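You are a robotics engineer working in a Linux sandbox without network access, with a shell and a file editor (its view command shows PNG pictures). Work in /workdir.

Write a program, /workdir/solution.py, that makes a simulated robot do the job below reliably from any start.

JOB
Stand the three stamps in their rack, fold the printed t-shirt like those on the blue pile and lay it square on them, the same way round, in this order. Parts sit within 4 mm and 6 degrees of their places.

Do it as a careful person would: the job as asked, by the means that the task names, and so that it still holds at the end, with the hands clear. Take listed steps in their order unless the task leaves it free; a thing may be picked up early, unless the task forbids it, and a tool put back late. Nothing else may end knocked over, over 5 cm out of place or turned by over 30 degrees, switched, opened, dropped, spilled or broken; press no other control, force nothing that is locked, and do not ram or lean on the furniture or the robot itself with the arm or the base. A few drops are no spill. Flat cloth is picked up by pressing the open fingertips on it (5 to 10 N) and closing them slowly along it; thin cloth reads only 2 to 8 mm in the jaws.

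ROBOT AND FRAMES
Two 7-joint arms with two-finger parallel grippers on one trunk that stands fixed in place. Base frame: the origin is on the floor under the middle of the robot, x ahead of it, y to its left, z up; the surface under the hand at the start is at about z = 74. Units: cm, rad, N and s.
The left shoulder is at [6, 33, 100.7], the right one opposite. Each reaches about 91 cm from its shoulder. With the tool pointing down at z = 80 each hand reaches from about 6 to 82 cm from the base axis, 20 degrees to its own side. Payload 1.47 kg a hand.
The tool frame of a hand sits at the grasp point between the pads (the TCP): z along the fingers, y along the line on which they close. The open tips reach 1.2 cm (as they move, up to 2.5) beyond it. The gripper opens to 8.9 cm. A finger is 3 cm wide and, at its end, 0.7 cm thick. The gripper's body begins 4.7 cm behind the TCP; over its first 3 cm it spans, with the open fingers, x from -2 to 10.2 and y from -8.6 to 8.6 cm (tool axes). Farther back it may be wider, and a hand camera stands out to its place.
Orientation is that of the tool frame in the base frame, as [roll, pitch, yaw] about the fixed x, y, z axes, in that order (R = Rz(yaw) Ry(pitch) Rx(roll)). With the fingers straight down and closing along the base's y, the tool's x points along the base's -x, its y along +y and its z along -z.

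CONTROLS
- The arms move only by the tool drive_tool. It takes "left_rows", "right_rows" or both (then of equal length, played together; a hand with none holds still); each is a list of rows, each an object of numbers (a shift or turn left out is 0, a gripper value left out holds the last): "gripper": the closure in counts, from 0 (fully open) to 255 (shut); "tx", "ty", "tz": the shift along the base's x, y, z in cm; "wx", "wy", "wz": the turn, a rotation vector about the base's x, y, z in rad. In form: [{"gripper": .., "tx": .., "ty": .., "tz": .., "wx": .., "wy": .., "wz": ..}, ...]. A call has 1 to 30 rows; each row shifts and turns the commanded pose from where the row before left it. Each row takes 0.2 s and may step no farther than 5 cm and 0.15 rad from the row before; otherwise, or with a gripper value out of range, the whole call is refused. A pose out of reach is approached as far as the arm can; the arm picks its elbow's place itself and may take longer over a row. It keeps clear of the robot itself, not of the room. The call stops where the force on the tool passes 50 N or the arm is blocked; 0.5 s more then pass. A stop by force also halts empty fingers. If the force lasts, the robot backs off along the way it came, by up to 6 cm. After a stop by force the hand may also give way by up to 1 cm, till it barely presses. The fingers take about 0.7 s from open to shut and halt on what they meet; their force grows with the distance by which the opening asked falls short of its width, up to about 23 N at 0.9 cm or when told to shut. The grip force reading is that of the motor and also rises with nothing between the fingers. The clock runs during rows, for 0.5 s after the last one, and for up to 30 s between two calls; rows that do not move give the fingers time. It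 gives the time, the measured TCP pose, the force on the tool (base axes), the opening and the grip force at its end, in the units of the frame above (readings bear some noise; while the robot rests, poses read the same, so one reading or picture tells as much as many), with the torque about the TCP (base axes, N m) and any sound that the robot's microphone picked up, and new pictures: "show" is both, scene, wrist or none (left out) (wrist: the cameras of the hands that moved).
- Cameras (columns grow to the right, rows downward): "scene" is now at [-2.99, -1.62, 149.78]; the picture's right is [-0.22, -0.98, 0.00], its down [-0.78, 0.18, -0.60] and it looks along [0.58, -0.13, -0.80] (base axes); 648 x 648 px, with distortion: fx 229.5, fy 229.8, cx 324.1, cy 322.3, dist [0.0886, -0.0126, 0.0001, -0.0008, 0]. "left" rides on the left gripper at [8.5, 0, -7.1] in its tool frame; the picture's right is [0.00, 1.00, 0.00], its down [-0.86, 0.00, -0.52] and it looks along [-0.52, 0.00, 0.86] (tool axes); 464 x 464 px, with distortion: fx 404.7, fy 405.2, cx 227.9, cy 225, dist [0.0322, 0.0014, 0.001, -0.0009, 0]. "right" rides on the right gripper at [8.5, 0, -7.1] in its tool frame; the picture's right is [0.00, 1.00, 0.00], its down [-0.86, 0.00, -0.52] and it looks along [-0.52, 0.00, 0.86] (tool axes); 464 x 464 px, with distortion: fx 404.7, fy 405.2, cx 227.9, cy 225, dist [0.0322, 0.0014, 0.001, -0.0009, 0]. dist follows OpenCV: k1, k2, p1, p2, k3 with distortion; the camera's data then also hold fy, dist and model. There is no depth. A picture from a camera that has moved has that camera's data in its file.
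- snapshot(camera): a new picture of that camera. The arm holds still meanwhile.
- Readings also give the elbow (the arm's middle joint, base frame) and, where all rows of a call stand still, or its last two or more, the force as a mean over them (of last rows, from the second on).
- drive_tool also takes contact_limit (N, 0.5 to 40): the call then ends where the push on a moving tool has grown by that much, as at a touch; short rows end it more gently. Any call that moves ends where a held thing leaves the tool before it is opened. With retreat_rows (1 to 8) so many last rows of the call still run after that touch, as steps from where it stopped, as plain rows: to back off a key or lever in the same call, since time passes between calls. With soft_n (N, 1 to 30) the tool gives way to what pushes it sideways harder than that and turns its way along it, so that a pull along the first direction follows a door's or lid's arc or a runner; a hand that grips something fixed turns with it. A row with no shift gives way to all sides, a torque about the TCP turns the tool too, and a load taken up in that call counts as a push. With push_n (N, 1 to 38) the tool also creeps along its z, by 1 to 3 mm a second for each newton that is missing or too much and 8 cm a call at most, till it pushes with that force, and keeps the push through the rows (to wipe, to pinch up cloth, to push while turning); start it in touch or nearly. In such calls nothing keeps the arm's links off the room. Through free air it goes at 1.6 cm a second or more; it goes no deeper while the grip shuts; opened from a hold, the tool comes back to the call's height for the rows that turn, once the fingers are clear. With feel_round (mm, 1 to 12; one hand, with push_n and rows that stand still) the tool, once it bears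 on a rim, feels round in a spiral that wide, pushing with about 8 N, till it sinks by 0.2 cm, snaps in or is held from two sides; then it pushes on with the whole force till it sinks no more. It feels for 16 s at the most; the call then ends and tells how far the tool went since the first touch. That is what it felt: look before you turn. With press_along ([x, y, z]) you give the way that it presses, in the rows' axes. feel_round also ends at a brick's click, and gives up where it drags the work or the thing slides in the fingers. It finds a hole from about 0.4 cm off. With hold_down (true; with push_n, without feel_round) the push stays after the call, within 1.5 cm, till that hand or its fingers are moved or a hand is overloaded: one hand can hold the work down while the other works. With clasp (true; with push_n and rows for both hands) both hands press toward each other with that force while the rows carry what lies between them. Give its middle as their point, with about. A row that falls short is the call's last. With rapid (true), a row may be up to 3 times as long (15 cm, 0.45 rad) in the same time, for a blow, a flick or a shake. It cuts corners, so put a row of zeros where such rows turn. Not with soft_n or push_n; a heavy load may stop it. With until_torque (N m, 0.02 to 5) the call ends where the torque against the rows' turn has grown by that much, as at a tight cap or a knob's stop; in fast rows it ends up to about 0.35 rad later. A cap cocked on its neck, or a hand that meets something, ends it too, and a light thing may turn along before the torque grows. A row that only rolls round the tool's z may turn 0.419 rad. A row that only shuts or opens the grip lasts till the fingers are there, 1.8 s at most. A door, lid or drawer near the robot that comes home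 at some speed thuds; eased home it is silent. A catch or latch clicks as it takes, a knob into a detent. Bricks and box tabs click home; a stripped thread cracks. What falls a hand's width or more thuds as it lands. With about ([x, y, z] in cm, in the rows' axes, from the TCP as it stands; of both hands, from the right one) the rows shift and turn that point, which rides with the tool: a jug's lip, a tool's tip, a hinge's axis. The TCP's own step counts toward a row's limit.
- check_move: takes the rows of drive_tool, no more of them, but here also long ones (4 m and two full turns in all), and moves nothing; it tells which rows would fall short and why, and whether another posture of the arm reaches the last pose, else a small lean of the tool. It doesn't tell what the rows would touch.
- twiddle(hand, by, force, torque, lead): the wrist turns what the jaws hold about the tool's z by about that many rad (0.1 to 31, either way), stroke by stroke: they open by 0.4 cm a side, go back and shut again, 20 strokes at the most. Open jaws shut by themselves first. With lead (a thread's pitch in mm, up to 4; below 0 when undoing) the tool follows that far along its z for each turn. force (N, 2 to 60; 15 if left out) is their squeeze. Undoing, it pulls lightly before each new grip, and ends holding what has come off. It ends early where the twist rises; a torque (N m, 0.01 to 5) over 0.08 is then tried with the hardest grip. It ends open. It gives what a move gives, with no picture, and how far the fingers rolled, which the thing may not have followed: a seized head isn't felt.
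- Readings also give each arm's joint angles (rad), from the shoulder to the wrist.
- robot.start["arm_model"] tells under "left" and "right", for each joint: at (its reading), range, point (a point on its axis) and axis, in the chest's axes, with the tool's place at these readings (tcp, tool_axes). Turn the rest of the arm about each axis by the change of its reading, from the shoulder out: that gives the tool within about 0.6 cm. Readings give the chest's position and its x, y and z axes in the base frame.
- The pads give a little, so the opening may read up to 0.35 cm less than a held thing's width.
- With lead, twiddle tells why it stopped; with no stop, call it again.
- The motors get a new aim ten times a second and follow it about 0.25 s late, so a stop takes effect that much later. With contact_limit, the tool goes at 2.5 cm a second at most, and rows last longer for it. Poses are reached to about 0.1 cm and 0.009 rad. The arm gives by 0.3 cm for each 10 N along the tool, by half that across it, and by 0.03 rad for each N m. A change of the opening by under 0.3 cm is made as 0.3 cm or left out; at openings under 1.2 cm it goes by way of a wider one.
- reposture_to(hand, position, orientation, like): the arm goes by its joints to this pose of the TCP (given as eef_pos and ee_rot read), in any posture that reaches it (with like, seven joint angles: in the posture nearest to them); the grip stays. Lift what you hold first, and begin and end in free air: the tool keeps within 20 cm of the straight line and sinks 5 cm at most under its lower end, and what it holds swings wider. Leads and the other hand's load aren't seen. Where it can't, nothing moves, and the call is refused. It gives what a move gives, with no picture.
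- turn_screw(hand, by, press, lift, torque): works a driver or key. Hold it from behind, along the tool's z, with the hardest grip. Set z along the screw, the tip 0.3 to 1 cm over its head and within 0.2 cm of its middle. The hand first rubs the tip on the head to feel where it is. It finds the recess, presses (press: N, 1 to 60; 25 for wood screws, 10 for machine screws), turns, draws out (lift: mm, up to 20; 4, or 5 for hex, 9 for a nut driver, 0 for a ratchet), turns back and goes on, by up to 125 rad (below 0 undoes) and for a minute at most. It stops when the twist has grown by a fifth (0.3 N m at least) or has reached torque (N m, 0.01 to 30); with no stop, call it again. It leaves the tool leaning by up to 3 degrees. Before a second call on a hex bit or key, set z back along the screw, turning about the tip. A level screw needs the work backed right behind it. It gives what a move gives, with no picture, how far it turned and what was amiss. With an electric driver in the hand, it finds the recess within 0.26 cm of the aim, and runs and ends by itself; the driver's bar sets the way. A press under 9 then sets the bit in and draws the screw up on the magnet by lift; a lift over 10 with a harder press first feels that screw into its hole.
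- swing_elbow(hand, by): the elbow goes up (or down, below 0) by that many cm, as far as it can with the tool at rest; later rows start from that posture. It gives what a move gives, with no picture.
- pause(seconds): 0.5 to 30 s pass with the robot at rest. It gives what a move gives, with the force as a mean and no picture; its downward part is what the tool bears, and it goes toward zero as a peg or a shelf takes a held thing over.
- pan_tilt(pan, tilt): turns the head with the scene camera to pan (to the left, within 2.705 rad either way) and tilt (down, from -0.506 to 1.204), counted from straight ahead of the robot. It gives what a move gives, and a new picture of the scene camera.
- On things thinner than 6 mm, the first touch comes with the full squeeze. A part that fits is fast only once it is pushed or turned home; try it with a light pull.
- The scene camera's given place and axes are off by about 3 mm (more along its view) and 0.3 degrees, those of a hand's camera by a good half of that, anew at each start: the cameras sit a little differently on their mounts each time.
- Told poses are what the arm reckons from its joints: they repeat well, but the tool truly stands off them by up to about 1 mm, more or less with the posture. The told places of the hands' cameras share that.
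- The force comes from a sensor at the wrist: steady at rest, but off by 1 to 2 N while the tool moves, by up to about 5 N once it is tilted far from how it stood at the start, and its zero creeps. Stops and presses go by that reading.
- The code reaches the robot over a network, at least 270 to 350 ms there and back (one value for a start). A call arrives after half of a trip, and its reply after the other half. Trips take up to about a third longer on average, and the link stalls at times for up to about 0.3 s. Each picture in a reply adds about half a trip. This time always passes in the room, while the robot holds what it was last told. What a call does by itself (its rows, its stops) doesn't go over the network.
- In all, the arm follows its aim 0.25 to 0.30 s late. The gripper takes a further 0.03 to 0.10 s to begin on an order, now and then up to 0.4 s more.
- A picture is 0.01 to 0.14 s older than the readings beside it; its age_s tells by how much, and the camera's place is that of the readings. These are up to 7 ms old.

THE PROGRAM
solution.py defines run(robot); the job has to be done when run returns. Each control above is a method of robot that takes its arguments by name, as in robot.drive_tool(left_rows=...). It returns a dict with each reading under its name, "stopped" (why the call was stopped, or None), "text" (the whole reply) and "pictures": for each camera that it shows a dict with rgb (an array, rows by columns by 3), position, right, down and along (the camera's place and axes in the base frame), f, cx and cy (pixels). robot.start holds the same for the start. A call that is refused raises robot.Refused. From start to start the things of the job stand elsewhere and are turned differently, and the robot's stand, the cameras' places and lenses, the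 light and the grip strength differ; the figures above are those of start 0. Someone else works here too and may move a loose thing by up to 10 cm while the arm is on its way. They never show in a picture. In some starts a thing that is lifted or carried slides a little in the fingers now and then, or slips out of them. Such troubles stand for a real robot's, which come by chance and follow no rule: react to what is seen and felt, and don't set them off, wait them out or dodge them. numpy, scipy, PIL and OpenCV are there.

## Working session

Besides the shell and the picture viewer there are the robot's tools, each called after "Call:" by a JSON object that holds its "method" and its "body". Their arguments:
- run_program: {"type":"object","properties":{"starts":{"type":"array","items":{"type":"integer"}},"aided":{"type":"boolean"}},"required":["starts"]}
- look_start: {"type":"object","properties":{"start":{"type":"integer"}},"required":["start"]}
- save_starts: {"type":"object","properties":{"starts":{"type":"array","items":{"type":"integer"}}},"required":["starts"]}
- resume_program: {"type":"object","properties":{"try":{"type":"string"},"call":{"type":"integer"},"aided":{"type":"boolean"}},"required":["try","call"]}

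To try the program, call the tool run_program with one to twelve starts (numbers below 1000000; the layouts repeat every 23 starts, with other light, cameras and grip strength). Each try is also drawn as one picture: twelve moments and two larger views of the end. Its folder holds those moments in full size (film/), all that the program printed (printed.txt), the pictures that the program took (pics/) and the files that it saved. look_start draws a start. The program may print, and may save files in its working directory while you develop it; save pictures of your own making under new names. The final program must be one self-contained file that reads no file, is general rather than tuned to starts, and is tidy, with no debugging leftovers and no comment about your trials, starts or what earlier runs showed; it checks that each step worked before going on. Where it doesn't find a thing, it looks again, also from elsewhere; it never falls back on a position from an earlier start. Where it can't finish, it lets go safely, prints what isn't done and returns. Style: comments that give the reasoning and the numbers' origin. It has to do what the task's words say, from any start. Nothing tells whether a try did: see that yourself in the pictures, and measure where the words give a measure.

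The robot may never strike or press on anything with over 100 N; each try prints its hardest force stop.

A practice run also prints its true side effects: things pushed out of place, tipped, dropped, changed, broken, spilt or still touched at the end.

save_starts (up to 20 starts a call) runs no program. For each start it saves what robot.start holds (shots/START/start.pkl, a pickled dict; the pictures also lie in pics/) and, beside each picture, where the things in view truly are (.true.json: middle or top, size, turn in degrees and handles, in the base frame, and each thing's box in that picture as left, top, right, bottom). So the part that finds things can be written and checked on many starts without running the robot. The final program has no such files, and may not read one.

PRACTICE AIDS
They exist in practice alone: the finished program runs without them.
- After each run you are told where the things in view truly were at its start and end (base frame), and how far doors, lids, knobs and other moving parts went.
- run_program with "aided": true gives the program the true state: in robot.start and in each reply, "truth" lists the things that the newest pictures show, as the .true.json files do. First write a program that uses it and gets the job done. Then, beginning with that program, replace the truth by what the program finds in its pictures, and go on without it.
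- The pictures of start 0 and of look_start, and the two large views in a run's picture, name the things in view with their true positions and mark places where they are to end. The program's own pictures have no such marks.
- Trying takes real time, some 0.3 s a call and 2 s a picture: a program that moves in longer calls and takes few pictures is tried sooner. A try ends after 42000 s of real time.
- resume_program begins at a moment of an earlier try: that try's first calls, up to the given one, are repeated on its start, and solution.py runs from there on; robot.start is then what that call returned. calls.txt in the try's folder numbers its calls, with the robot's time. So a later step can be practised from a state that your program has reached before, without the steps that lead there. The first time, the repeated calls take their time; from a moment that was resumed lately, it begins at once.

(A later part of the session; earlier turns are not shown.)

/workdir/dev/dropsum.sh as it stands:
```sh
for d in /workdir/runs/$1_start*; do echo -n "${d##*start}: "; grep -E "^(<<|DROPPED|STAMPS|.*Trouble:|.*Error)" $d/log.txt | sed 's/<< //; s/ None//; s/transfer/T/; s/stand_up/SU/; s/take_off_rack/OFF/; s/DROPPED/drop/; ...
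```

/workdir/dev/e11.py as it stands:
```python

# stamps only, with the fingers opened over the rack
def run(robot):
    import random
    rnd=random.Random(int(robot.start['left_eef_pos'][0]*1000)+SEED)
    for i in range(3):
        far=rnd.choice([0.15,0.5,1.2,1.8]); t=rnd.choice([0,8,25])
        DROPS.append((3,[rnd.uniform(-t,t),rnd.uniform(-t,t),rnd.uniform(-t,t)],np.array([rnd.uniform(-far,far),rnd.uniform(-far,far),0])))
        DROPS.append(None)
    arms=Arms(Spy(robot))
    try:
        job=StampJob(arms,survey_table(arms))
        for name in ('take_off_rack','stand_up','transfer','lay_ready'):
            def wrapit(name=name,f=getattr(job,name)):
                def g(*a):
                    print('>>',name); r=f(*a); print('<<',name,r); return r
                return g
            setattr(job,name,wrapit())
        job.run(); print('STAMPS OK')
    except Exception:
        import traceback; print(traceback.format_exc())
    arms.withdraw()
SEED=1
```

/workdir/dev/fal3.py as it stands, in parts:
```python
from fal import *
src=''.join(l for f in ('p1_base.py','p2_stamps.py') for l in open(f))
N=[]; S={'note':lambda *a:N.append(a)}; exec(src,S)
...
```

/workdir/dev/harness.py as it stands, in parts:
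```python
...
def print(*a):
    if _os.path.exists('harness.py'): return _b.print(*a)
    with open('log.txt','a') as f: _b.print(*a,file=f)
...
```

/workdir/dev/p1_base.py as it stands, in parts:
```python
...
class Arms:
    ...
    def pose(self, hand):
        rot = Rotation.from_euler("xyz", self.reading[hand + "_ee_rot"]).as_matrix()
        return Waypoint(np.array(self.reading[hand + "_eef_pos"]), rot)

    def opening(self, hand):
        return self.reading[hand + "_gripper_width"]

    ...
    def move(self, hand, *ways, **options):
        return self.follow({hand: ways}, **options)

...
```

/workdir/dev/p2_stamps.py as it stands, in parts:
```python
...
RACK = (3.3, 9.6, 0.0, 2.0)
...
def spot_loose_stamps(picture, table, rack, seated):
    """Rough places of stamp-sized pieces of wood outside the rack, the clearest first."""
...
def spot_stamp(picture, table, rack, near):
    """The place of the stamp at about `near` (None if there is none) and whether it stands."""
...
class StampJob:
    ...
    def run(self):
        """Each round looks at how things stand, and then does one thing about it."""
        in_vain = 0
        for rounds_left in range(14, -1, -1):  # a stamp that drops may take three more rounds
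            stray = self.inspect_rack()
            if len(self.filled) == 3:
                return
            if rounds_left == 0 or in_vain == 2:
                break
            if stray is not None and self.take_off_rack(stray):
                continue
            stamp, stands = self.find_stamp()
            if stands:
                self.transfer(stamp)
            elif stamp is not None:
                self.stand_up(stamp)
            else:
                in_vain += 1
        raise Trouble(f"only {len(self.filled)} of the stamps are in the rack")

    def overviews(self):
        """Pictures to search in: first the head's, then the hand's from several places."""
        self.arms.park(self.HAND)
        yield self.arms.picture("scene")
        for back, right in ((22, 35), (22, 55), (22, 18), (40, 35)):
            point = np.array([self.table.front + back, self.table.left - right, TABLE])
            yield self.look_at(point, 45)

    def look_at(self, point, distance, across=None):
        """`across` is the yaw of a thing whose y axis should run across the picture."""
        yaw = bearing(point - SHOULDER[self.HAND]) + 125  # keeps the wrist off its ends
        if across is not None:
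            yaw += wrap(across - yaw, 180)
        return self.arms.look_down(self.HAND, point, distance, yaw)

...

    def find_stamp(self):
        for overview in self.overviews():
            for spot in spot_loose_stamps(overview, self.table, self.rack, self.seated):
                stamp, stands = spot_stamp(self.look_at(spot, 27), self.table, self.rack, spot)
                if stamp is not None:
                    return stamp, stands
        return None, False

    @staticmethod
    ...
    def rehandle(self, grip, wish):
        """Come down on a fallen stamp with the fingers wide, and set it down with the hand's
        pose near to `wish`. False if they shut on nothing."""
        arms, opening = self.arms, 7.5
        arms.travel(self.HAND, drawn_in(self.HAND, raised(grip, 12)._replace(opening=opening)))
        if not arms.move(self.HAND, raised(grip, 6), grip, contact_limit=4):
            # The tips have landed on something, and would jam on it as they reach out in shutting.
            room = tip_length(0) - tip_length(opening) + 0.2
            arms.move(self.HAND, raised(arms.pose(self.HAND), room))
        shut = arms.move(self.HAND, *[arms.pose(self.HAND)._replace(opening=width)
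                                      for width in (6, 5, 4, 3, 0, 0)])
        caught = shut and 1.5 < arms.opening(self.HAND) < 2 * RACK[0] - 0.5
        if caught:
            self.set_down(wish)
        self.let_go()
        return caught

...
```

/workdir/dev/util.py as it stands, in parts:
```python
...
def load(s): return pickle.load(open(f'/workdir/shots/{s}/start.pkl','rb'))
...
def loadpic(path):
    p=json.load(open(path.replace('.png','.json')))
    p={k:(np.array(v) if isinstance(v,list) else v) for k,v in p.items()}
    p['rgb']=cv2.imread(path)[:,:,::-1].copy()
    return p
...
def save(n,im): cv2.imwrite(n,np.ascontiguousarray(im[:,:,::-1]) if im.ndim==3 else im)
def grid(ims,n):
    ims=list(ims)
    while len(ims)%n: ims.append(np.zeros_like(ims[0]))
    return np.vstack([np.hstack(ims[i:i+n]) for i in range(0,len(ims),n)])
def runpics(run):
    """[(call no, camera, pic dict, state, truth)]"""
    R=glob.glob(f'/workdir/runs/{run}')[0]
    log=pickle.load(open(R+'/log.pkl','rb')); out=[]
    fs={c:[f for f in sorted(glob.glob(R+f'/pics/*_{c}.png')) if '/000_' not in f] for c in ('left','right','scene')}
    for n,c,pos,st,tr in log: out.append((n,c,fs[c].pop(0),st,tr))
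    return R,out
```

Call:
{"method": "run_program", "body": {"starts": [15,16,17,18,19,20,21,22], "aided": true}}

```text
start 15: the program ran to its end; ended at 290 s after 113 calls; force stops 0; side effects: none; picture: runs/054_start15/film.png
truly, at the start (base frame, cm): stamp rack middle [61.3, 36.8, 75.0], turned -164.0 degrees; carved stamp middle [40.1, 34.1, 76.3], turned -171.0 degrees; carved stamp middle [52.4, 12.5, 76.3], turned -74.0 degrees; carved stamp middle [33.6, 12.1, 76.3], turned -55.0 degrees; printed t-shirt middle [55.1, -10.0, 74.2], its own corners (two of the hem, then the upper outer ends) [[32.0, 6.7, 74.2], [32.0, -26.6, 74.2], [66.6, -35.2, 74.3], [66.6, 15.2, 74.3]], the middle of its top edge [75.4, -10.0, 74.2], 100% lying open
truly, at the end (base frame, cm): stamp rack middle [60.7, 37.1, 75.0], turned -164.0 degrees; carved stamp middle [59.0, 43.0, 77.3], turned -165.0 degrees; carved stamp middle [60.8, 37.0, 77.3], turned -164.0 degrees; carved stamp middle [62.5, 31.1, 77.3], turned 17.0 degrees; printed t-shirt middle [55.1, -10.0, 74.2], its own corners (two of the hem, then the upper outer ends) [[32.0, 6.7, 74.2], [32.0, -26.6, 74.2], [66.6, -35.2, 74.3], [66.6, 15.2, 74.3]], the middle of its top edge [75.4, -10.0, 74.2], 100% lying open; folded blue t-shirt middle [44.6, -49.4, 77.1], turned -74.0 degrees; folded blue t-shirt middle [45.9, -49.3, 75.0], turned -77.0 degrees

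start 16: the program ran to its end; ended at 388 s after 148 calls; force stops 0; side effects: none; picture: runs/054_start16/film.png
truly, at the start (base frame, cm): stamp rack middle [68.9, 18.3, 75.0], turned 54.0 degrees; carved stamp middle [49.3, 23.2, 76.3], turned 99.0 degrees; carved stamp middle [41.3, 29.0, 76.3], turned 113.0 degrees; carved stamp middle [42.4, 15.2, 76.3], turned -172.0 degrees; printed t-shirt middle [60.1, -20.0, 74.2], its own corners (two of the hem, then the upper outer ends) [[37.0, -3.3, 74.2], [37.0, -36.6, 74.2], [71.6, -45.2, 74.3], [71.6, 5.2, 74.3]], the middle of its top edge [80.4, -20.0, 74.2], 100% lying open
truly, at the end (base frame, cm): stamp rack middle [68.5, 18.5, 75.0], turned 55.0 degrees; carved stamp middle [73.7, 15.0, 77.3], turned 55.0 degrees; carved stamp middle [63.5, 22.0, 77.3], turned -125.0 degrees; carved stamp middle [68.5, 18.4, 77.3], turned -125.0 degrees; printed t-shirt middle [60.1, -20.0, 74.2], its own corners (two of the hem, then the upper outer ends) [[37.0, -3.3, 74.2], [37.0, -36.6, 74.2], [71.6, -45.2, 74.3], [71.6, 5.2, 74.3]], the middle of its top edge [80.4, -20.0, 74.2], 100% lying open; folded blue t-shirt middle [50.1, -60.8, 77.1], turned -74.0 degrees

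start 17: the program ran to its end; ended at 317 s after 128 calls; force stops 0; side effects: none; picture: runs/054_start17/film.png
truly, at the start (base frame, cm): stamp rack middle [64.4, 28.6, 75.0], turned -5.0 degrees; carved stamp middle [55.9, 32.5, 76.3], turned -2.0 degrees; carved stamp middle [42.4, 20.5, 76.3], turned 58.0 degrees; carved stamp middle [54.0, 17.4, 76.3], turned 122.0 degrees; printed t-shirt middle [65.1, -10.0, 74.2], its own corners (two of the hem, then the upper outer ends) [[42.0, 6.7, 74.2], [42.0, -26.6, 74.2], [76.6, -35.2, 74.3], [76.6, 15.2, 74.3]], the middle of its top edge [85.4, -10.0, 74.2], 100% lying open
truly, at the end (base frame, cm): stamp rack middle [64.2, 28.6, 75.0], turned -4.0 degrees; carved stamp middle [63.8, 22.4, 77.3], turned -4.0 degrees; carved stamp middle [64.7, 34.8, 77.3], turned -5.0 degrees; carved stamp middle [64.3, 28.5, 77.3], turned 176.0 degrees; printed t-shirt middle [65.1, -10.0, 74.2], its own corners (two of the hem, then the upper outer ends) [[42.0, 6.7, 74.2], [42.0, -26.6, 74.2], [76.6, -35.2, 74.3], [76.6, 15.2, 74.3]], the middle of its top edge [85.4, -10.0, 74.2], 100% lying open; folded blue t-shirt middle [56.6, -46.6, 77.1], turned -79.0 degrees

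start 18: the program ran to its end; ended at 296 s after 106 calls; force stops 0; side effects: none; picture: runs/054_start18/film.png
truly, at the start (base frame, cm): stamp rack middle [69.3, 17.2, 75.0], turned -102.0 degrees; carved stamp middle [47.3, 26.8, 76.3], turned 33.0 degrees; carved stamp middle [50.7, -2.2, 76.3], turned -55.0 degrees; carved stamp middle [41.4, 2.5, 76.3], turned -160.0 degrees; printed t-shirt middle [60.1, -25.0, 74.2], its own corners (two of the hem, then the upper outer ends) [[37.0, -8.3, 74.2], [37.0, -41.6, 74.2], [71.6, -50.2, 74.3], [71.6, 0.2, 74.3]], the middle of its top edge [80.4, -25.0, 74.2], 100% lying open
truly, at the end (base frame, cm): stamp rack middle [69.1, 17.6, 75.0], turned -102.0 degrees; carved stamp middle [63.1, 18.8, 77.3], turned 78.0 degrees; carved stamp middle [75.2, 16.2, 77.3], turned -103.0 degrees; carved stamp middle [69.1, 17.5, 77.3], turned -102.0 degrees; printed t-shirt middle [60.1, -25.0, 74.2], its own corners (two of the hem, then the upper outer ends) [[37.0, -8.3, 74.2], [37.0, -41.6, 74.2], [71.6, -50.2, 74.3], [71.6, 0.2, 74.3]], the middle of its top edge [80.4, -25.0, 74.2], 100% lying open

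start 19: the program ran to its end; ended at 355 s after 125 calls; force stops 0; side effects: none; picture: runs/054_start19/film.png
truly, at the start (base frame, cm): stamp rack middle [60.5, 28.7, 75.0], turned 131.0 degrees; carved stamp middle [49.3, 2.3, 76.3], turned 140.0 degrees; carved stamp middle [71.6, 10.0, 76.3], turned -158.0 degrees; carved stamp middle [67.9, -2.6, 76.3], turned 103.0 degrees; printed t-shirt middle [70.1, -25.0, 74.2], its own corners (two of the hem, then the upper outer ends) [[47.0, -8.3, 74.2], [47.0, -41.6, 74.2], [81.6, -50.2, 74.3], [81.6, 0.2, 74.3]], the middle of its top edge [90.4, -25.0, 74.2], 100% lying open
truly, at the end (base frame, cm): stamp rack middle [60.0, 28.6, 75.0], turned 131.0 degrees; carved stamp middle [60.0, 28.7, 77.3], turned 131.0 degrees; carved stamp middle [55.4, 24.6, 77.3], turned 131.0 degrees; carved stamp middle [64.7, 32.7, 77.3], turned 130.0 degrees; printed t-shirt middle [70.1, -25.0, 74.2], its own corners (two of the hem, then the upper outer ends) [[47.0, -8.3, 74.2], [47.0, -41.6, 74.2], [81.6, -50.2, 74.3], [81.6, 0.2, 74.3]], the middle of its top edge [90.4, -25.0, 74.2], 100% lying open

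start 20: the program ran to its end; ended at 547 s after 210 calls; force stops 0; side effects: none; picture: runs/054_start20/film.png
truly, at the start (base frame, cm): stamp rack middle [65.5, 32.0, 75.0], turned 27.0 degrees; carved stamp middle [38.5, 33.8, 76.3], turned 22.0 degrees; carved stamp middle [53.2, 17.2, 76.3], turned -131.0 degrees; carved stamp middle [42.7, 10.9, 76.3], turned -99.0 degrees; printed t-shirt middle [60.1, -10.0, 74.2], its own corners (two of the hem, then the upper outer ends) [[37.0, 6.7, 74.2], [37.0, -26.6, 74.2], [71.6, -35.2, 74.3], [71.6, 15.2, 74.3]], the middle of its top edge [80.4, -10.0, 74.2], 100% lying open
truly, at the end (base frame, cm): stamp rack middle [65.6, 32.0, 75.0], turned 28.0 degrees; carved stamp middle [57.8, 19.7, 75.9], turned 161.0 degrees; carved stamp middle [52.1, 23.1, 75.9], turned 92.0 degrees; carved stamp middle [57.0, 30.5, 76.0], turned -151.0 degrees; printed t-shirt middle [60.1, -10.0, 74.2], its own corners (two of the hem, then the upper outer ends) [[37.0, 6.7, 74.2], [37.0, -26.6, 74.2], [71.6, -35.2, 74.3], [71.6, 15.2, 74.3]], the middle of its top edge [80.4, -10.0, 74.2], 100% lying open

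start 21: the program ran to its end; ended at 384 s after 152 calls; force stops 0; side effects: none; picture: runs/054_start21/film.png
truly, at the start (base frame, cm): stamp rack middle [59.5, 24.6, 75.0], turned -109.0 degrees; carved stamp middle [37.7, 18.2, 76.3], turned 138.0 degrees; carved stamp middle [66.5, 11.3, 76.3], turned -49.0 degrees; carved stamp middle [39.8, 5.5, 76.3], turned 179.0 degrees; printed t-shirt middle [60.1, -20.0, 74.2], its own corners (two of the hem, then the upper outer ends) [[37.0, -3.3, 74.2], [37.0, -36.6, 74.2], [71.6, -45.2, 74.3], [71.6, 5.2, 74.3]], the middle of its top edge [80.4, -20.0, 74.2], 100% lying open
truly, at the end (base frame, cm): stamp rack middle [59.4, 24.8, 75.0], turned -109.0 degrees; carved stamp middle [65.3, 22.8, 77.3], turned 71.0 degrees; carved stamp middle [53.6, 26.8, 77.3], turned -110.0 degrees; carved stamp middle [59.5, 24.8, 77.3], turned -109.0 degrees; printed t-shirt middle [60.1, -20.0, 74.2], its own corners (two of the hem, then the upper outer ends) [[37.0, -3.3, 74.2], [37.0, -36.6, 74.2], [71.6, -45.2, 74.3], [71.6, 5.2, 74.3]], the middle of its top edge [80.4, -20.0, 74.2], 100% lying open; folded blue t-shirt middle [51.4, -56.3, 77.1], turned -84.0 degrees; folded blue t-shirt middle [52.8, -56.7, 75.0], turned -87.0 degrees

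start 22: the program ran to its end; ended at 458 s after 162 calls; force stops 0; side effects: none; picture: runs/054_start22/film.png
truly, at the start (base frame, cm): stamp rack middle [62.8, 26.8, 75.0], turned -74.0 degrees; carved stamp middle [60.0, 6.9, 76.3], turned 127.0 degrees; carved stamp middle [51.1, 5.1, 76.3], turned -57.0 degrees; carved stamp middle [41.7, 3.8, 76.3], turned 88.0 degrees; printed t-shirt middle [60.1, -20.0, 74.2], its own corners (two of the hem, then the upper outer ends) [[37.0, -3.3, 74.2], [37.0, -36.6, 74.2], [71.6, -45.2, 74.3], [71.6, 5.2, 74.3]], the middle of its top edge [80.4, -20.0, 74.2], 100% lying open
truly, at the end (base frame, cm): stamp rack middle [62.4, 27.2, 75.0], turned -75.0 degrees; carved stamp middle [56.5, 25.5, 77.3], turned 106.0 degrees; carved stamp middle [68.5, 28.9, 77.3], turned -75.0 degrees; carved stamp middle [62.5, 27.3, 77.3], turned 105.0 degrees; printed t-shirt middle [60.1, -20.0, 74.2], its own corners (two of the hem, then the upper outer ends) [[37.0, -3.3, 74.2], [37.0, -36.6, 74.2], [71.6, -45.2, 74.3], [71.6, 5.2, 74.3]], the middle of its top edge [80.4, -20.0, 74.2], 100% lying open
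```

```bash
cd /workdir; sh dev/dropsum.sh 054; grep -h "# fallen" runs/054_start*/log.txt | awk '{print $NF}' | sort -n | tr '\n' ' '
```

```text
15: drop T T drop T OFF True T drop T OFF True T STAMPS OK  short:0 ref:0
16: drop T OFF True T drop T T SU drop T (lay) SU SU T STAMPS OK  short:0 ref:0
17: drop T OFF True T drop T OFF True T SU drop T T STAMPS OK  short:0 ref:0
18: drop T T drop T T drop T OFF True T STAMPS OK  short:1 ref:0
19: drop T OFF True T drop T OFF True T drop T OFF True T STAMPS OK  short:0 ref:0
20: drop T OFF False T OFF False drop T OFF False drop T OFF True SU SU SU SU SU SU SU SU SU <run_path>.Trouble: only 0 of the stamps are in the rack  short:0 ref:0
21: drop T T drop T OFF True SU T (lay) SU drop T SU T STAMPS OK  short:0 ref:0
22: drop T (lay) SU T drop T OFF True T SU drop T OFF True SU T STAMPS OK  short:0 ref:0
0.55 0.55 0.56 0.56 0.57 0.57 0.57 0.57 0.57 0.57 0.58 0.58 0.58 0.6 0.61 0.63 0.64 0.66 0.72 
```

```bash
cd /workdir; cp dev/solution_v041.py solution.py; awk '/>> stand_up/{n++} n>=1&&n<4' runs/054_start20/log.txt | grep -E "fallen|drive|>>|REF" | sed 's/ e\[[^]]*\] j\[[^]]*\]//' | cut -c1-130 | head -24; grep fallen runs/054_start20/log.txt; cd dev; python - <<'E'
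from util import *
R,pics=runpics('054_start20')
L=[p for p in pics if p[1]=='left']
ims=[]
for p in L[-26:-14]:
    im=cv2.resize(loadpic(p[2])['rgb'],(260,260)); cv2.putText(im,str(p[0]),(2,14),0,.5,(255,0,0)); ims.append(im)
save('a.png',grid(ims,6))
E
```

```text
>> stand_up
@98 [279|207] drive l:[57.63, 20.13, 89.19] F[0.3, -0.1, -0.2] w7.49 
@99 [284|209] drive l:[57.61, 20.12, 80.67] F[0.3, -0.5, 0.2] w7.52 stopped in row 4 (left hand): the force on the tool changed by
@100 [285|210] drive l:[57.55, 20.18, 81.65] F[0.2, -0.3, -0.5] w7.49 
@101 [288|212] drive l:[57.57, 20.17, 81.64] F[0.1, -1.0, -0.3] w0.0 
@102 [290|213] drive l:[57.57, 20.2, 93.66] F[0.2, -0.5, -0.6] w1.41 
@103 [292|214] drive l:[57.58, 20.16, 93.68] F[0.0, -0.6, -0.3] w8.87 
   # fallen [57.79, 20.62, 74.0, 250.0] 0.56
>> stand_up
@111 [310|227] drive l:[57.65, 20.15, 89.15] F[0.0, -0.2, -0.8] w7.49 
@112 [314|230] drive l:[57.56, 20.15, 80.69] F[-0.2, 0.4, 0.6] w7.49 stopped in row 4 (left hand): the force on the tool changed b
@113 [315|231] drive l:[57.55, 20.2, 81.66] F[0.0, 0.0, -0.7] w7.49 
@114 [318|232] drive l:[57.56, 20.21, 81.7] F[0.2, -0.1, -0.6] w0.0 
@115 [321|234] drive l:[57.58, 20.15, 93.76] F[0.3, -0.4, -0.1] w1.41 
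@116 [323|235] drive l:[57.59, 20.15, 93.71] F[0.1, 0.1, -0.6] w8.87 
   # fallen [57.92, 20.62, 74.0, 250.0] 0.58
>> stand_up
@124 [341|248] drive l:[57.69, 20.16, 89.21] F[0.0, 0.2, -1.0] w7.49 
@125 [345|251] drive l:[57.85, 20.04, 80.64] F[0.1, -0.3, -0.1] w7.52 stopped in row 4 (left hand): the force on the tool changed 
@126 [346|252] drive l:[57.8, 20.12, 81.58] F[-0.1, -0.1, -0.7] w7.49 
@127 [349|253] drive l:[57.83, 20.11, 81.58] F[0.0, 0.0, -0.6] w0.0 
@128 [352|255] drive l:[57.78, 20.11, 93.6] F[-0.1, 0.1, -1.0] w1.41 
@129 [354|256] drive l:[57.81, 20.1, 93.64] F[-0.2, 0.0, 0.1] w8.87 
   # fallen [57.79, 20.62, 74.0, 250.0] 0.57
   # fallen [57.79, 20.62, 74.0, 250.0] 0.57
   # fallen [57.79, 20.62, 74.0, 250.0] 0.56
   # fallen [57.92, 20.62, 74.0, 250.0] 0.58
   # fallen [57.79, 20.62, 74.0, 250.0] 0.57
   # fallen [58.17, 20.5, 74.0, 250.0] 0.57
   # fallen [57.92, 20.62, 74.0, 250.0] 0.56
   # fallen [57.88, 20.62, 74.0, 250.0] 0.57
   # fallen [57.79, 20.62, 74.0, 250.0] 0.58
   # fallen [58.17, 20.5, 74.0, 250.0] 0.57
```

View /workdir/dev/a.png

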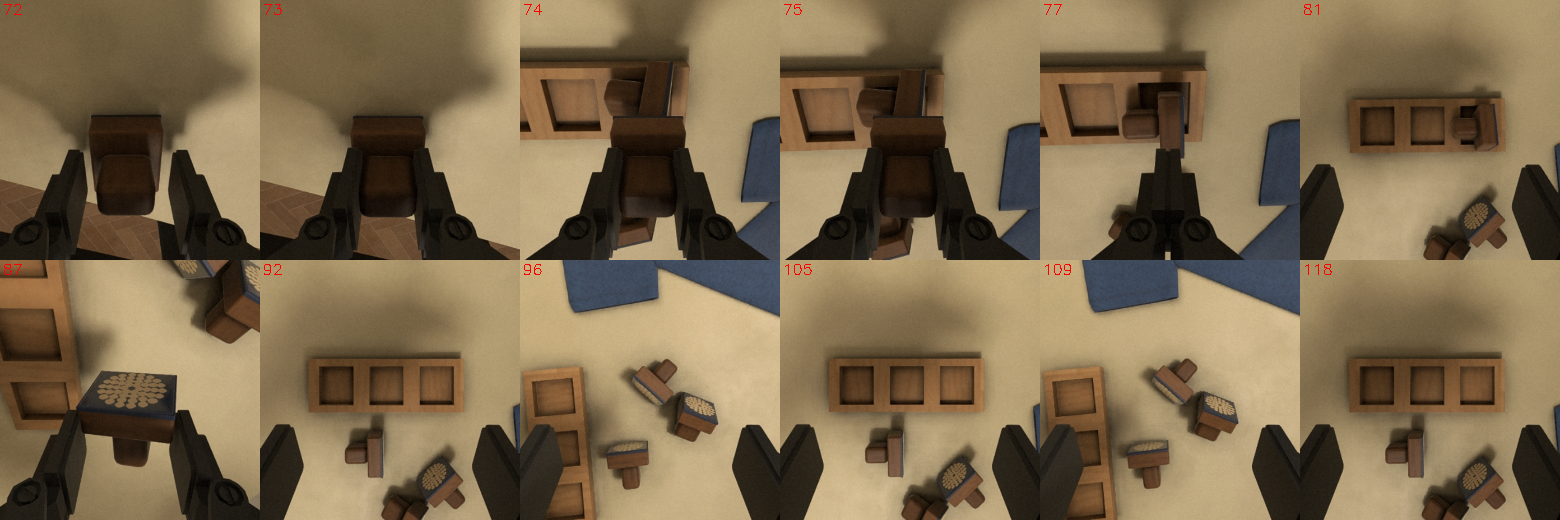

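```bash
cd /workdir; python - <<'E'
import glob,re
for f in sorted(glob.glob('runs/05[234]_start*/log.txt')):
    L=open(f).read().split('\n')
    for i,l in enumerate(L):
        if l.startswith('<< take_off_rack False'):
            j=max(k for k in range(i) if L[k].startswith('>> take_off'))
            print(f[5:-8],L[j-1].strip())
            for m in L[j+3:i-1]: print('    ',re.sub(r' e\[[^]]*\] j\[[^]]*\]','',m)[:110])
E
cd dev; python - <<'E'
from util import *
R,pics=runpics('054_start20')
for p in pics:
    if p[1]=='left' and p[0]<60 and p[4]: print(p[0],[(t['centre'],t.get('yaw'),t.get('tilt')) for t in p[4] if t['name']=='carved stamp' and t['centre'][0]>60])
E
```

```text
052_start6 # on rack 0.86 [79.93, 25.17, 77.0]
     @23 [57|43] drive l:[79.31, 25.39, 80.59] F[0.2, -0.1, 0.2] w7.44 
     @24 [60|46] drive l:[79.27, 25.36, 80.64] F[0.1, -0.1, 0.0] w0.0 
052_start8 # on rack 0.7 [35.62, 23.69, 77.0]
     @107 [261|208] drive l:[35.61, 23.69, 80.34] F[0.0, -0.4, -0.3] w7.48 
     @108 [263|210] drive l:[35.62, 23.7, 80.36] F[0.2, -0.2, 0.0] w0.0 
052_start9 # on rack 0.81 [60.39, 22.11, 77.0]
     @77 [199|155] drive l:[60.35, 22.06, 80.41] F[0.3, -0.1, -0.1] w7.44 
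     @78 [202|158] drive l:[60.83, 21.8, 81.47] F[-1.6, -0.1, 5.6] w2.23 stopped in row 4 (left hand): the held thi
052_start9 # on rack 0.76 [61.1, 20.75, 77.0]
     @138 [370|295] drive l:[61.11, 20.74, 80.97] F[0.4, -0.5, 0.0] w7.51 stopped in row 4 (left hand): the force o
     @139 [371|296] drive l:[61.05, 20.81, 81.97] F[0.4, 0.0, -0.4] w7.49 
     @140 [374|299] drive l:[61.29, 20.54, 83.04] F[-4.0, -1.6, 16.5] w0.0 
053_start6 # on rack 0.63 [78.93, 22.54, 77.0]
     @36 [87|72] drive l:[78.65, 22.58, 80.68] F[-0.1, -0.3, -0.1] w7.44 
     @37 [90|74] drive l:[78.64, 22.58, 80.67] F[-0.1, -0.3, 0.0] w0.0 
053_start6 # on rack 0.62 [78.93, 22.52, 77.0]
     @58 [146|121] drive l:[78.63, 22.68, 80.74] F[0.0, -0.3, 0.2] w7.44 
     @59 [148|122] drive l:[78.62, 22.69, 80.75] F[0.0, -0.3, 0.1] w0.0 
054_start20 # on rack 0.82 [69.0, 28.63, 77.0]
     @23 [64|44] drive l:[69.03, 28.56, 80.51] F[-0.2, 0.3, 0.4] w7.49 
     @24 [66|46] drive l:[69.0, 28.57, 80.57] F[-0.4, 0.1, 0.8] w6.52 
054_start20 # on rack 0.81 [68.98, 28.65, 77.0]
     @44 [126|90] drive l:[68.99, 28.57, 80.48] F[0.0, -0.4, -0.5] w7.49 
     @45 [130|93] drive l:[69.0, 28.6, 80.51] F[-0.7, 0.3, 1.2] w6.52 
054_start20 # on rack 0.81 [68.91, 28.84, 77.0]
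     @63 [180|130] drive l:[68.92, 28.89, 80.52] F[0.0, 0.1, -0.5] w7.49 
     @64 [188|136] drive l:[69.17, 28.92, 81.57] F[-2.9, 1.2, 12.9] w0.72 
6 []
10 []
12 []
13 []
14 []
16 [([69.8, 28.2, 78.5], -153.0, 71)]
20 [([69.8, 28.2, 78.5], -153.0, 71)]
29 [([69.8, 28.1, 78.4], -153.0, 71)]
31 [([69.8, 28.1, 78.4], -153.0, 71)]
32 [([69.8, 28.1, 78.4], -153.0, 71)]
33 [([69.8, 28.1, 78.4], -153.0, 71)]
34 [([68.5, 26.2, 83.5], -153.0, 0), ([69.8, 28.1, 78.4], -153.0, 71)]
36 [([69.8, 28.1, 78.4], -153.0, 71)]
41 [([69.8, 28.1, 78.4], -153.0, 71)]
50 [([69.8, 28.1, 78.4], -153.0, 71)]
52 [([69.8, 28.1, 78.4], -153.0, 71)]
53 [([69.8, 28.1, 78.4], -153.0, 71)]
54 [([69.8, 28.1, 78.4], -153.0, 71)]
56 [([69.8, 27.9, 78.3], -153.0, 75)]
```

```bash
cd /workdir/dev; python - <<'E'
def sub(path, old, new):
    s=open(path).read(); assert s.count(old)==1,(path,old); open(path,'w').write(s.replace(old,new))
sub('p2_stamps.py','''    def find_stamp(self):
        for overview in self.overviews():
            for spot in spot_loose_stamps(overview, self.table, self.rack, self.seated):
                stamp, stands = spot_stamp(self.look_at(spot, 27), self.table, self.rack, spot)
                if stamp is not None:
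                    return stamp, stands
        return None, False
''','''    def find_stamp(self, turn):
        """A loose stamp (or None) and whether it stands. One may be in the way of the wide grip
        on a fallen one, so those that stand come first, and the fallen ones take turns."""
        for overview in self.overviews():
            fallen = []
            for spot in spot_loose_stamps(overview, self.table, self.rack, self.seated):
                stamp, stands = spot_stamp(self.look_at(spot, 27), self.table, self.rack, spot)
                if stands:
                    return stamp, True
                if stamp is not None:
                    fallen.append(stamp)
            if fallen:
                return fallen[turn % len(fallen)], False
        return None, False
''')
sub('p2_stamps.py','self.find_stamp()','self.find_stamp(rounds_left)')
sub('p2_stamps.py','''        shut = arms.move(self.HAND, *[arms.pose(self.HAND)._replace(opening=width)
                                      for width in (6, 5, 4, 3, 0, 0)])
        caught = shut and 1.5 < arms.opening(self.HAND) < 2 * RACK[0] - 0.5
''','''        # The fingers shut slowly and the hand gives way, in case a tip rides up a sloping side.
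        widths = [*np.arange(opening, 1, -0.5), 0, 0]
        shut = arms.move(self.HAND, *[arms.pose(self.HAND)._replace(opening=width)
                                      for width in widths], soft_n=4)
        caught = shut and 1.5 < arms.opening(self.HAND) < opening - 0.5
''')
E
cat p1_base.py p2_stamps.py p3_see.py p4_fold.py p5_run.py harness.py e11.py > ../solution.py
```

```text
(no output)
```

Call:
{"method": "run_program", "body": {"starts": [20,9,22,0,6,8,21,13], "aided": true}}

```text
start 20: the program ran to its end; ended at 575 s after 221 calls; force stops 0; side effects: none; picture: runs/055_start20/film.png
truly, at the start (base frame, cm): stamp rack middle [65.5, 32.0, 75.0], turned 27.0 degrees; carved stamp middle [38.5, 33.8, 76.3], turned 22.0 degrees; carved stamp middle [53.2, 17.2, 76.3], turned -131.0 degrees; carved stamp middle [42.7, 10.9, 76.3], turned -99.0 degrees; printed t-shirt middle [60.1, -10.0, 74.2], its own corners (two of the hem, then the upper outer ends) [[37.0, 6.7, 74.2], [37.0, -26.6, 74.2], [71.6, -35.2, 74.3], [71.6, 15.2, 74.3]], the middle of its top edge [80.4, -10.0, 74.2], 100% lying open
truly, at the end (base frame, cm): stamp rack middle [66.2, 32.6, 75.0], turned 30.0 degrees; carved stamp middle [69.3, 27.2, 77.3], turned 30.0 degrees; carved stamp middle [61.3, 29.4, 75.9], turned 30.0 degrees; carved stamp middle [66.3, 32.6, 77.3], turned 29.0 degrees; printed t-shirt middle [60.1, -10.0, 74.2], its own corners (two of the hem, then the upper outer ends) [[37.0, 6.7, 74.2], [37.0, -26.6, 74.2], [71.6, -35.2, 74.3], [71.6, 15.2, 74.3]], the middle of its top edge [80.4, -10.0, 74.2], 100% lying open

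start 9: the program ran to its end; ended at 386 s after 148 calls; force stops 0; side effects: none; picture: runs/055_start9/film.png
truly, at the start (base frame, cm): stamp rack middle [62.5, 24.0, 75.0], turned 95.0 degrees; carved stamp middle [47.7, 0.7, 76.3], turned -170.0 degrees; carved stamp middle [70.3, 9.9, 76.3], turned -106.0 degrees; carved stamp middle [46.3, 25.6, 76.3], turned -16.0 degrees; printed t-shirt middle [65.1, -20.0, 74.2], its own corners (two of the hem, then the upper outer ends) [[42.0, -3.3, 74.2], [42.0, -36.6, 74.2], [76.6, -45.2, 74.3], [76.6, 5.2, 74.3]], the middle of its top edge [85.4, -20.0, 74.2], 100% lying open
truly, at the end (base frame, cm): stamp rack middle [61.8, 24.4, 75.0], turned 95.0 degrees; carved stamp middle [55.7, 23.8, 77.3], turned -84.0 degrees; carved stamp middle [68.0, 24.9, 77.3], turned -85.0 degrees; carved stamp middle [61.9, 24.3, 77.3], turned -84.0 degrees; printed t-shirt middle [65.1, -20.0, 74.2], its own corners (two of the hem, then the upper outer ends) [[42.0, -3.3, 74.2], [42.0, -36.6, 74.2], [76.6, -45.2, 74.3], [76.6, 5.2, 74.3]], the middle of its top edge [85.4, -20.0, 74.2], 100% lying open; folded blue t-shirt middle [54.4, -56.4, 77.1], turned -77.0 degrees

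start 22: the program ran to its end; ended at 101 s after 39 calls; force stops 0; side effects: none; picture: runs/055_start22/film.png
truly, at the start (base frame, cm): stamp rack middle [62.8, 26.8, 75.0], turned -74.0 degrees; carved stamp middle [60.0, 6.9, 76.3], turned 127.0 degrees; carved stamp middle [51.1, 5.1, 76.3], turned -57.0 degrees; carved stamp middle [41.7, 3.8, 76.3], turned 88.0 degrees; printed t-shirt middle [60.1, -20.0, 74.2], its own corners (two of the hem, then the upper outer ends) [[37.0, -3.3, 74.2], [37.0, -36.6, 74.2], [71.6, -45.2, 74.3], [71.6, 5.2, 74.3]], the middle of its top edge [80.4, -20.0, 74.2], 100% lying open
truly, at the end (base frame, cm): stamp rack middle [62.5, 26.9, 75.0], turned -73.0 degrees; carved stamp middle [87.8, 19.1, 76.3], turned 145.0 degrees; carved stamp middle [68.6, 28.6, 77.3], turned -74.0 degrees; carved stamp middle [41.7, 3.8, 76.3], turned 88.0 degrees; printed t-shirt middle [60.1, -20.0, 74.2], its own corners (two of the hem, then the upper outer ends) [[37.0, -3.3, 74.2], [37.0, -36.6, 74.2], [71.6, -45.2, 74.3], [71.6, 5.2, 74.3]], the middle of its top edge [80.4, -20.0, 74.2], 100% lying open

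start 0: the program ran to its end; ended at 336 s after 128 calls; force stops 0; side effects: none; picture: runs/055_start0/film.png
truly, at the start (base frame, cm): stamp rack middle [57.5, 13.5, 75.0], turned 180.0 degrees; carved stamp middle [41.9, 6.9, 76.3], turned 143.0 degrees; carved stamp middle [48.8, 26.9, 76.3], turned -168.0 degrees; carved stamp middle [47.8, 16.4, 76.3], turned 112.0 degrees; printed t-shirt middle [60.1, -20.0, 74.2], its own corners (two of the hem, then the upper outer ends) [[37.0, -3.3, 74.2], [37.0, -36.6, 74.2], [71.6, -45.2, 74.3], [71.6, 5.2, 74.3]], the middle of its top edge [80.4, -20.0, 74.2], 100% lying open
truly, at the end (base frame, cm): stamp rack middle [57.1, 14.0, 75.0], turned -180.0 degrees; carved stamp middle [57.1, 20.2, 77.3], turned -179.0 degrees; carved stamp middle [57.1, 14.0, 77.3], turned 180.0 degrees; carved stamp middle [57.2, 7.8, 77.3], turned -178.0 degrees; printed t-shirt middle [60.1, -20.0, 74.2], its own corners (two of the hem, then the upper outer ends) [[37.0, -3.3, 74.2], [37.0, -36.6, 74.2], [71.6, -45.2, 74.3], [71.6, 5.2, 74.3]], the middle of its top edge [80.4, -20.0, 74.2], 100% lying open; folded blue t-shirt middle [54.7, -59.0, 77.1], turned -92.0 degrees

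start 6: the program ran to its end; ended at 505 s after 187 calls; force stops 0; side effects: none; picture: runs/055_start6/film.png
truly, at the start (base frame, cm): stamp rack middle [71.0, 27.4, 75.0], turned -111.0 degrees; carved stamp middle [70.2, 15.3, 76.3], turned 98.0 degrees; carved stamp middle [57.0, 2.0, 76.3], turned -91.0 degrees; carved stamp middle [51.9, 19.0, 76.3], turned -20.0 degrees; printed t-shirt middle [65.1, -20.0, 74.2], its own corners (two of the hem, then the upper outer ends) [[42.0, -3.3, 74.2], [42.0, -36.6, 74.2], [76.6, -45.2, 74.3], [76.6, 5.2, 74.3]], the middle of its top edge [85.4, -20.0, 74.2], 100% lying open
truly, at the end (base frame, cm): stamp rack middle [70.2, 27.0, 75.0], turned -110.0 degrees; carved stamp middle [76.1, 24.9, 77.3], turned 71.0 degrees; carved stamp middle [64.5, 29.2, 77.3], turned -111.0 degrees; carved stamp middle [70.3, 27.0, 77.3], turned 70.0 degrees; printed t-shirt middle [65.1, -20.0, 74.2], its own corners (two of the hem, then the upper outer ends) [[42.0, -3.3, 74.2], [42.0, -36.6, 74.2], [76.6, -45.2, 74.3], [76.6, 5.2, 74.3]], the middle of its top edge [85.4, -20.0, 74.2], 100% lying open

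start 8: the program ran to its end; ended at 327 s after 135 calls; force stops 0; side effects: none; picture: runs/055_start8/film.png
truly, at the start (base frame, cm): stamp rack middle [45.6, 27.4, 75.0], turned -86.0 degrees; carved stamp middle [43.1, 6.3, 76.3], turned 58.0 degrees; carved stamp middle [40.4, 15.7, 76.3], turned -69.0 degrees; carved stamp middle [60.0, 15.8, 76.3], turned 151.0 degrees; printed t-shirt middle [55.1, -20.0, 74.2], its own corners (two of the hem, then the upper outer ends) [[32.0, -3.3, 74.2], [32.0, -36.6, 74.2], [66.6, -45.2, 74.3], [66.6, 5.2, 74.3]], the middle of its top edge [75.4, -20.0, 74.2], 100% lying open
truly, at the end (base frame, cm): stamp rack middle [45.4, 27.4, 75.0], turned -87.0 degrees; carved stamp middle [51.6, 27.7, 77.3], turned 93.0 degrees; carved stamp middle [45.4, 27.5, 77.3], turned -87.0 degrees; carved stamp middle [39.2, 27.2, 77.3], turned 93.0 degrees; printed t-shirt middle [55.1, -20.0, 74.2], its own corners (two of the hem, then the upper outer ends) [[32.0, -3.3, 74.2], [32.0, -36.6, 74.2], [66.6, -45.2, 74.3], [66.6, 5.2, 74.3]], the middle of its top edge [75.4, -20.0, 74.2], 100% lying open; folded blue t-shirt middle [46.9, -54.8, 77.1], turned -91.0 degrees; folded blue t-shirt middle [47.9, -55.7, 75.0], turned -93.0 degrees

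start 21: the program ran to its end; ended at 512 s after 202 calls; force stops 0; side effects: none; picture: runs/055_start21/film.png
truly, at the start (base frame, cm): stamp rack middle [59.5, 24.6, 75.0], turned -109.0 degrees; carved stamp middle [37.7, 18.2, 76.3], turned 138.0 degrees; carved stamp middle [66.5, 11.3, 76.3], turned -49.0 degrees; carved stamp middle [39.8, 5.5, 76.3], turned 179.0 degrees; printed t-shirt middle [60.1, -20.0, 74.2], its own corners (two of the hem, then the upper outer ends) [[37.0, -3.3, 74.2], [37.0, -36.6, 74.2], [71.6, -45.2, 74.3], [71.6, 5.2, 74.3]], the middle of its top edge [80.4, -20.0, 74.2], 100% lying open
truly, at the end (base frame, cm): stamp rack middle [59.3, 24.3, 75.0], turned -107.0 degrees; carved stamp middle [65.2, 22.4, 77.3], turned 73.0 degrees; carved stamp middle [58.3, 13.5, 76.3], turned -15.0 degrees; carved stamp middle [59.4, 24.4, 77.3], turned -108.0 degrees; printed t-shirt middle [60.1, -20.0, 74.2], its own corners (two of the hem, then the upper outer ends) [[37.0, -3.3, 74.2], [37.0, -36.6, 74.2], [71.6, -45.2, 74.3], [71.6, 5.2, 74.3]], the middle of its top edge [80.4, -20.0, 74.2], 100% lying open; folded blue t-shirt middle [51.4, -56.3, 77.1], turned -84.0 degrees; folded blue t-shirt middle [52.8, -56.7, 75.0], turned -87.0 degrees

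start 13: the program ran to its end; ended at 447 s after 170 calls; force stops 0; side effects: none; picture: runs/055_start13/film.png
truly, at the start (base frame, cm): stamp rack middle [67.7, 10.6, 75.0], turned -88.0 degrees; carved stamp middle [59.9, 20.1, 76.3], turned -46.0 degrees; carved stamp middle [45.5, -6.5, 76.3], turned 19.0 degrees; carved stamp middle [58.3, -0.7, 76.3], turned -76.0 degrees; printed t-shirt middle [60.1, -30.0, 74.2], its own corners (two of the hem, then the upper outer ends) [[37.0, -13.3, 74.2], [37.0, -46.6, 74.2], [71.6, -55.2, 74.3], [71.6, -4.8, 74.3]], the middle of its top edge [80.4, -30.0, 74.2], 100% lying open
truly, at the end (base frame, cm): stamp rack middle [67.2, 10.7, 75.0], turned -88.0 degrees; carved stamp middle [61.1, 10.5, 77.3], turned -88.0 degrees; carved stamp middle [67.3, 10.7, 77.3], turned 92.0 degrees; carved stamp middle [73.5, 10.9, 77.3], turned -88.0 degrees; printed t-shirt middle [60.1, -30.0, 74.2], its own corners (two of the hem, then the upper outer ends) [[37.0, -13.3, 74.2], [37.0, -46.6, 74.2], [71.6, -55.2, 74.3], [71.6, -4.8, 74.3]], the middle of its top edge [80.4, -30.0, 74.2], 100% lying open
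```

```bash
cd /workdir; sh dev/dropsum.sh 055
```

```text
0: drop T T drop T OFF True T SU drop T OFF True T STAMPS OK  short:0 ref:0
13: drop T OFF True T drop T OFF True T (lay) SU OFF False SU drop T OFF True T STAMPS OK  short:0 ref:0
20: drop T T drop T OFF True OFF False T (lay) SU drop T OFF True SU T T T T T <run_path>.Trouble: only 2 of the stamps are in the rack  short:0 ref:0
21: T drop T OFF True T drop T SU SU T drop T OFF True T T (lay) SU SU <run_path>.Trouble: only 2 of the stamps are in the rack  short:0 ref:0
22: drop T T <run_path>.Trouble: a stamp or its pocket is out of reach  short:2 ref:0
6: drop T OFF True T drop T OFF True T (lay) SU SU drop T OFF True (lay) SU SU T STAMPS OK  short:0 ref:0
8: drop T T drop T OFF True T T drop T OFF True T T STAMPS OK  short:0 ref:0
9: drop T OFF True T T drop T OFF True T drop T OFF True T T STAMPS OK  short:0 ref:0
```

```bash
cd /workdir; cp dev/solution_v041.py solution.py; for s in 8 9 21 20; do echo == $s; grep -E "# (pick|spot_stamp|slid|pocket|down|held|fallen)|<< tr|DROP" runs/055_start$s/log.txt | sed 's/\[[^]]*\]//g; s/   # //' | tr '\n' ' ' | sed 's/<< transfer None/\n/g' | grep -v "DROPPED" | cut -c1-170; done; cd dev; python - <<'E'
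from util import *
R,pics=runpics('055_start20')
L=[p for p in pics if p[1]=='left']
ims=[]
for p in L[-6:]:
    im=cv2.resize(loadpic(p[2])['rgb'],(260,260)); cv2.putText(im,str(p[0]),(2,14),0,.5,(255,0,0)); ims.append(im)
save('a.png',grid(ims,6)); print([t for t in L[-1][4] if 'carved' in t['name']][:3])
E
```

```text
== 8
 spot_stamp  0.82 0.67 pick  0.63 held   0.61 slid 0.0 pocket  0.6 slid 0.0 down -0.0  
 spot_stamp  0.82 0.69 pick  0.64 held   0.55 slid 0.0 pocket  0.6 slid 0.0 down 0.01  
 spot_stamp  0.8 0.68 pick  0.65 
 spot_stamp  0.84 0.67 pick  0.63 
 spot_stamp  0.85 0.66 pick  0.65 held   0.58 slid 1.0 pocket  0.61 slid 0.0 down 0.01  
 
== 9
 spot_stamp  0.87 0.66 pick  0.63 
 spot_stamp  0.87 0.65 pick  0.66 held   0.56 
 spot_stamp  0.88 0.66 pick  0.61 held   0.55 slid 0.0 pocket  0.59 slid 0.0 down 0.02  
 spot_stamp  0.86 0.69 pick  0.64 held   0.53 slid 0.0 pocket  0.59 slid 0.0 down 0.01  
 spot_stamp  0.86 0.71 pick  0.67 held   0.58 slid 0.0 pocket  0.67 slid -10.0 down -0.04  
 
== 21
spot_stamp  0.83 0.67 pick  0.65 
 spot_stamp  0.83 0.69 pick  0.68 held   0.62 slid 0.0 pocket  0.6 slid 0.0 down 0.0  
 spot_stamp  0.19 0.43 fallen  0.59 spot_stamp  0.24 0.4 fallen  0.71 spot_stamp  0.85 0.68 pick  0.65 held   0.56 
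 spot_stamp  0.84 0.71 pick  0.66 held   0.58 
 spot_stamp  0.81 0.72 pick  0.65 held   0.56 slid 0.0 pocket  0.57 slid 0.0 down 0.03  
 spot_stamp  0.28 0.4 fallen  0.64 spot_stamp  0.27 0.41 fallen  0.64 
== 20
 spot_stamp  0.26 0.41 fallen  0.74 spot_stamp  0.86 0.72 pick  0.65 held   0.58 slid -14.0 
 spot_stamp  0.28 0.39 fallen  0.73 spot_stamp  0.87 0.74 pick  0.68 held   0.57 slid 0.0 pocket  0.65 slid 1.0 down 0.03  
 spot_stamp  0.27 0.43 fallen  0.6 spot_stamp  0.85 0.73 pick  0.74 
 spot_stamp  0.85 0.72 pick  0.73 held   0.6 slid 0.0 pocket  0.63 slid 1.0 down 0.06  
 spot_stamp  0.41 0.63 pick  0.44 
 spot_stamp  0.41 0.63 pick  0.44 
 spot_stamp  0.41 0.65 pick  0.43 
 
[{'name': 'carved stamp', 'centre': [69.3, 27.2, 77.3], 'size': [4.6, 4.0, 4.6], 'yaw': 30.0, 'tilt': 0, 'foot_top_z': [75.0, 79.6]}, {'name': 'carved stamp', 'centre': [61.3, 29.4, 75.9], 'size': [4.6, 4.0, 4.6], 'yaw': 30.0, 'tilt': 115, 'foot_top_z': [72.8, 78.9]}, {'name': 'carved stamp', 'centre': [66.3, 32.6, 77.3], 'size': [4.6, 4.0, 4.6], 'yaw': 29.0, 'tilt': 0, 'foot_top_z': [75.0, 79.6]}]
```

View /workdir/dev/a.png

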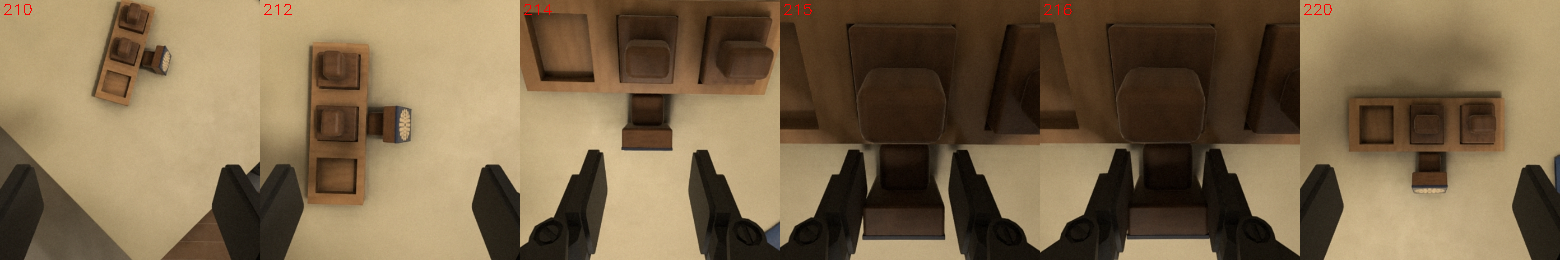

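```bash
cd /workdir; grep -h "# spot_stamp" runs/0[1-5]*/log.txt | awk '$NF>0.56{print $(NF-1)}' | sort -n | uniq -c | head -20 | tr '\n' ';'; echo; python - <<'E'
import glob,re,pickle
for f in sorted(glob.glob('runs/05[2345]_start*/log.txt')):
    L=open(f).read().split('\n'); log=pickle.load(open(f[:-3]+'pkl','rb'))
    for i,l in enumerate(L):
        if '# pick' in l and not any('# held' in m for m in L[i:i+5]):
            pl=eval(re.search(r'\[.*\]',l).group()); n=int(L[i+1].split()[0][1:])
            nxt=[q for q in log if q[0]>=n and q[1]=='scene'][:1]
            d=min([((t['centre'][0]-pl[0])**2+(t['centre'][1]-pl[1])**2)**.5 for t in nxt[0][4] if 'carved' in t['name']]) if nxt else -1
            print(f[5:-8],l.split()[-1],'moved %.1f'%d,[re.sub(r' e\[[^]]*\] j\[[^]]*\]','',m)[m.index('F['):][:45] for m in L[i+1:i+3]])
E
```

```text
      1 [0.66,;      1 [0.67,;      3 0.41;      1 0.64;      1 0.75;      1 0.76;      5 0.77;     15 0.78;     27 0.79;     49 0.8;     62 0.81;     80 0.82;     88 0.83;     91 0.84;     87 0.85;     81 0.86;     44 0.87;     23 0.88;     21 0.89;     12 0.9;
052_start10 0.68 moved 8.4 ['F[0.2, 0.2, 0.0] w3.76 left ', 'F[-0.3, -0.1, 0.3] w5.16 ']
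052_start2 0.71 moved 8.4 ['F[-0.2, -0.4, 0.1] w4.59 left ', 'F[-0.2, -0.3, -0.1] w5.99 ']
053_start0 0.68 moved 9.7 ['F[-0.2, 0.1, 0.0] w4.58 left ', 'F[0.1, 0.1, -0.1] w5.98 ']
055_start20 0.74 moved 5.5 ['F[0.2, -0.2, -0.2] w4.64 left ', 'F[0.1, 0.1, -0.6] w6.04 ']
055_start20 0.44 moved 0.9 ['F[-0.3, 0.6, -0.3] w4.6 left ', 'F[-0.3, 0.3, -0.4] w4.01 left ']
055_start20 0.44 moved 0.9 ['F[0.1, 0.6, -0.3] w4.56 left ', 'F[-0.1, 1.1, -0.8] w5.97 ']
055_start20 0.43 moved -1.0 ['F[0.2, 0.5, -0.1] w4.6 left ', 'F[-0.8, 0.2, 0.0] w4.01 left ']
055_start21 0.65 moved 7.4 ['F[-0.1, -0.2, 0.1] w3.8 left ', 'F[0.5, 0.0, 0.1] w5.21 ']
055_start8 0.65 moved 0.2 ['F[0.1, -0.2, -0.5] w4.6 left stopped in row 2', 'F[0.0, 0.0, -0.5] w6.01 ']
055_start8 0.63 moved 5.6 ['F[0.3, 0.0, 0.1] w3.8 left ', 'F[0.5, 0.3, 0.1] w5.21 ']
055_start9 0.63 moved 5.2 ['F[0.1, 0.1, 0.0] w3.84 left ', 'F[-0.1, 0.4, 0.4] w5.23 ']
```

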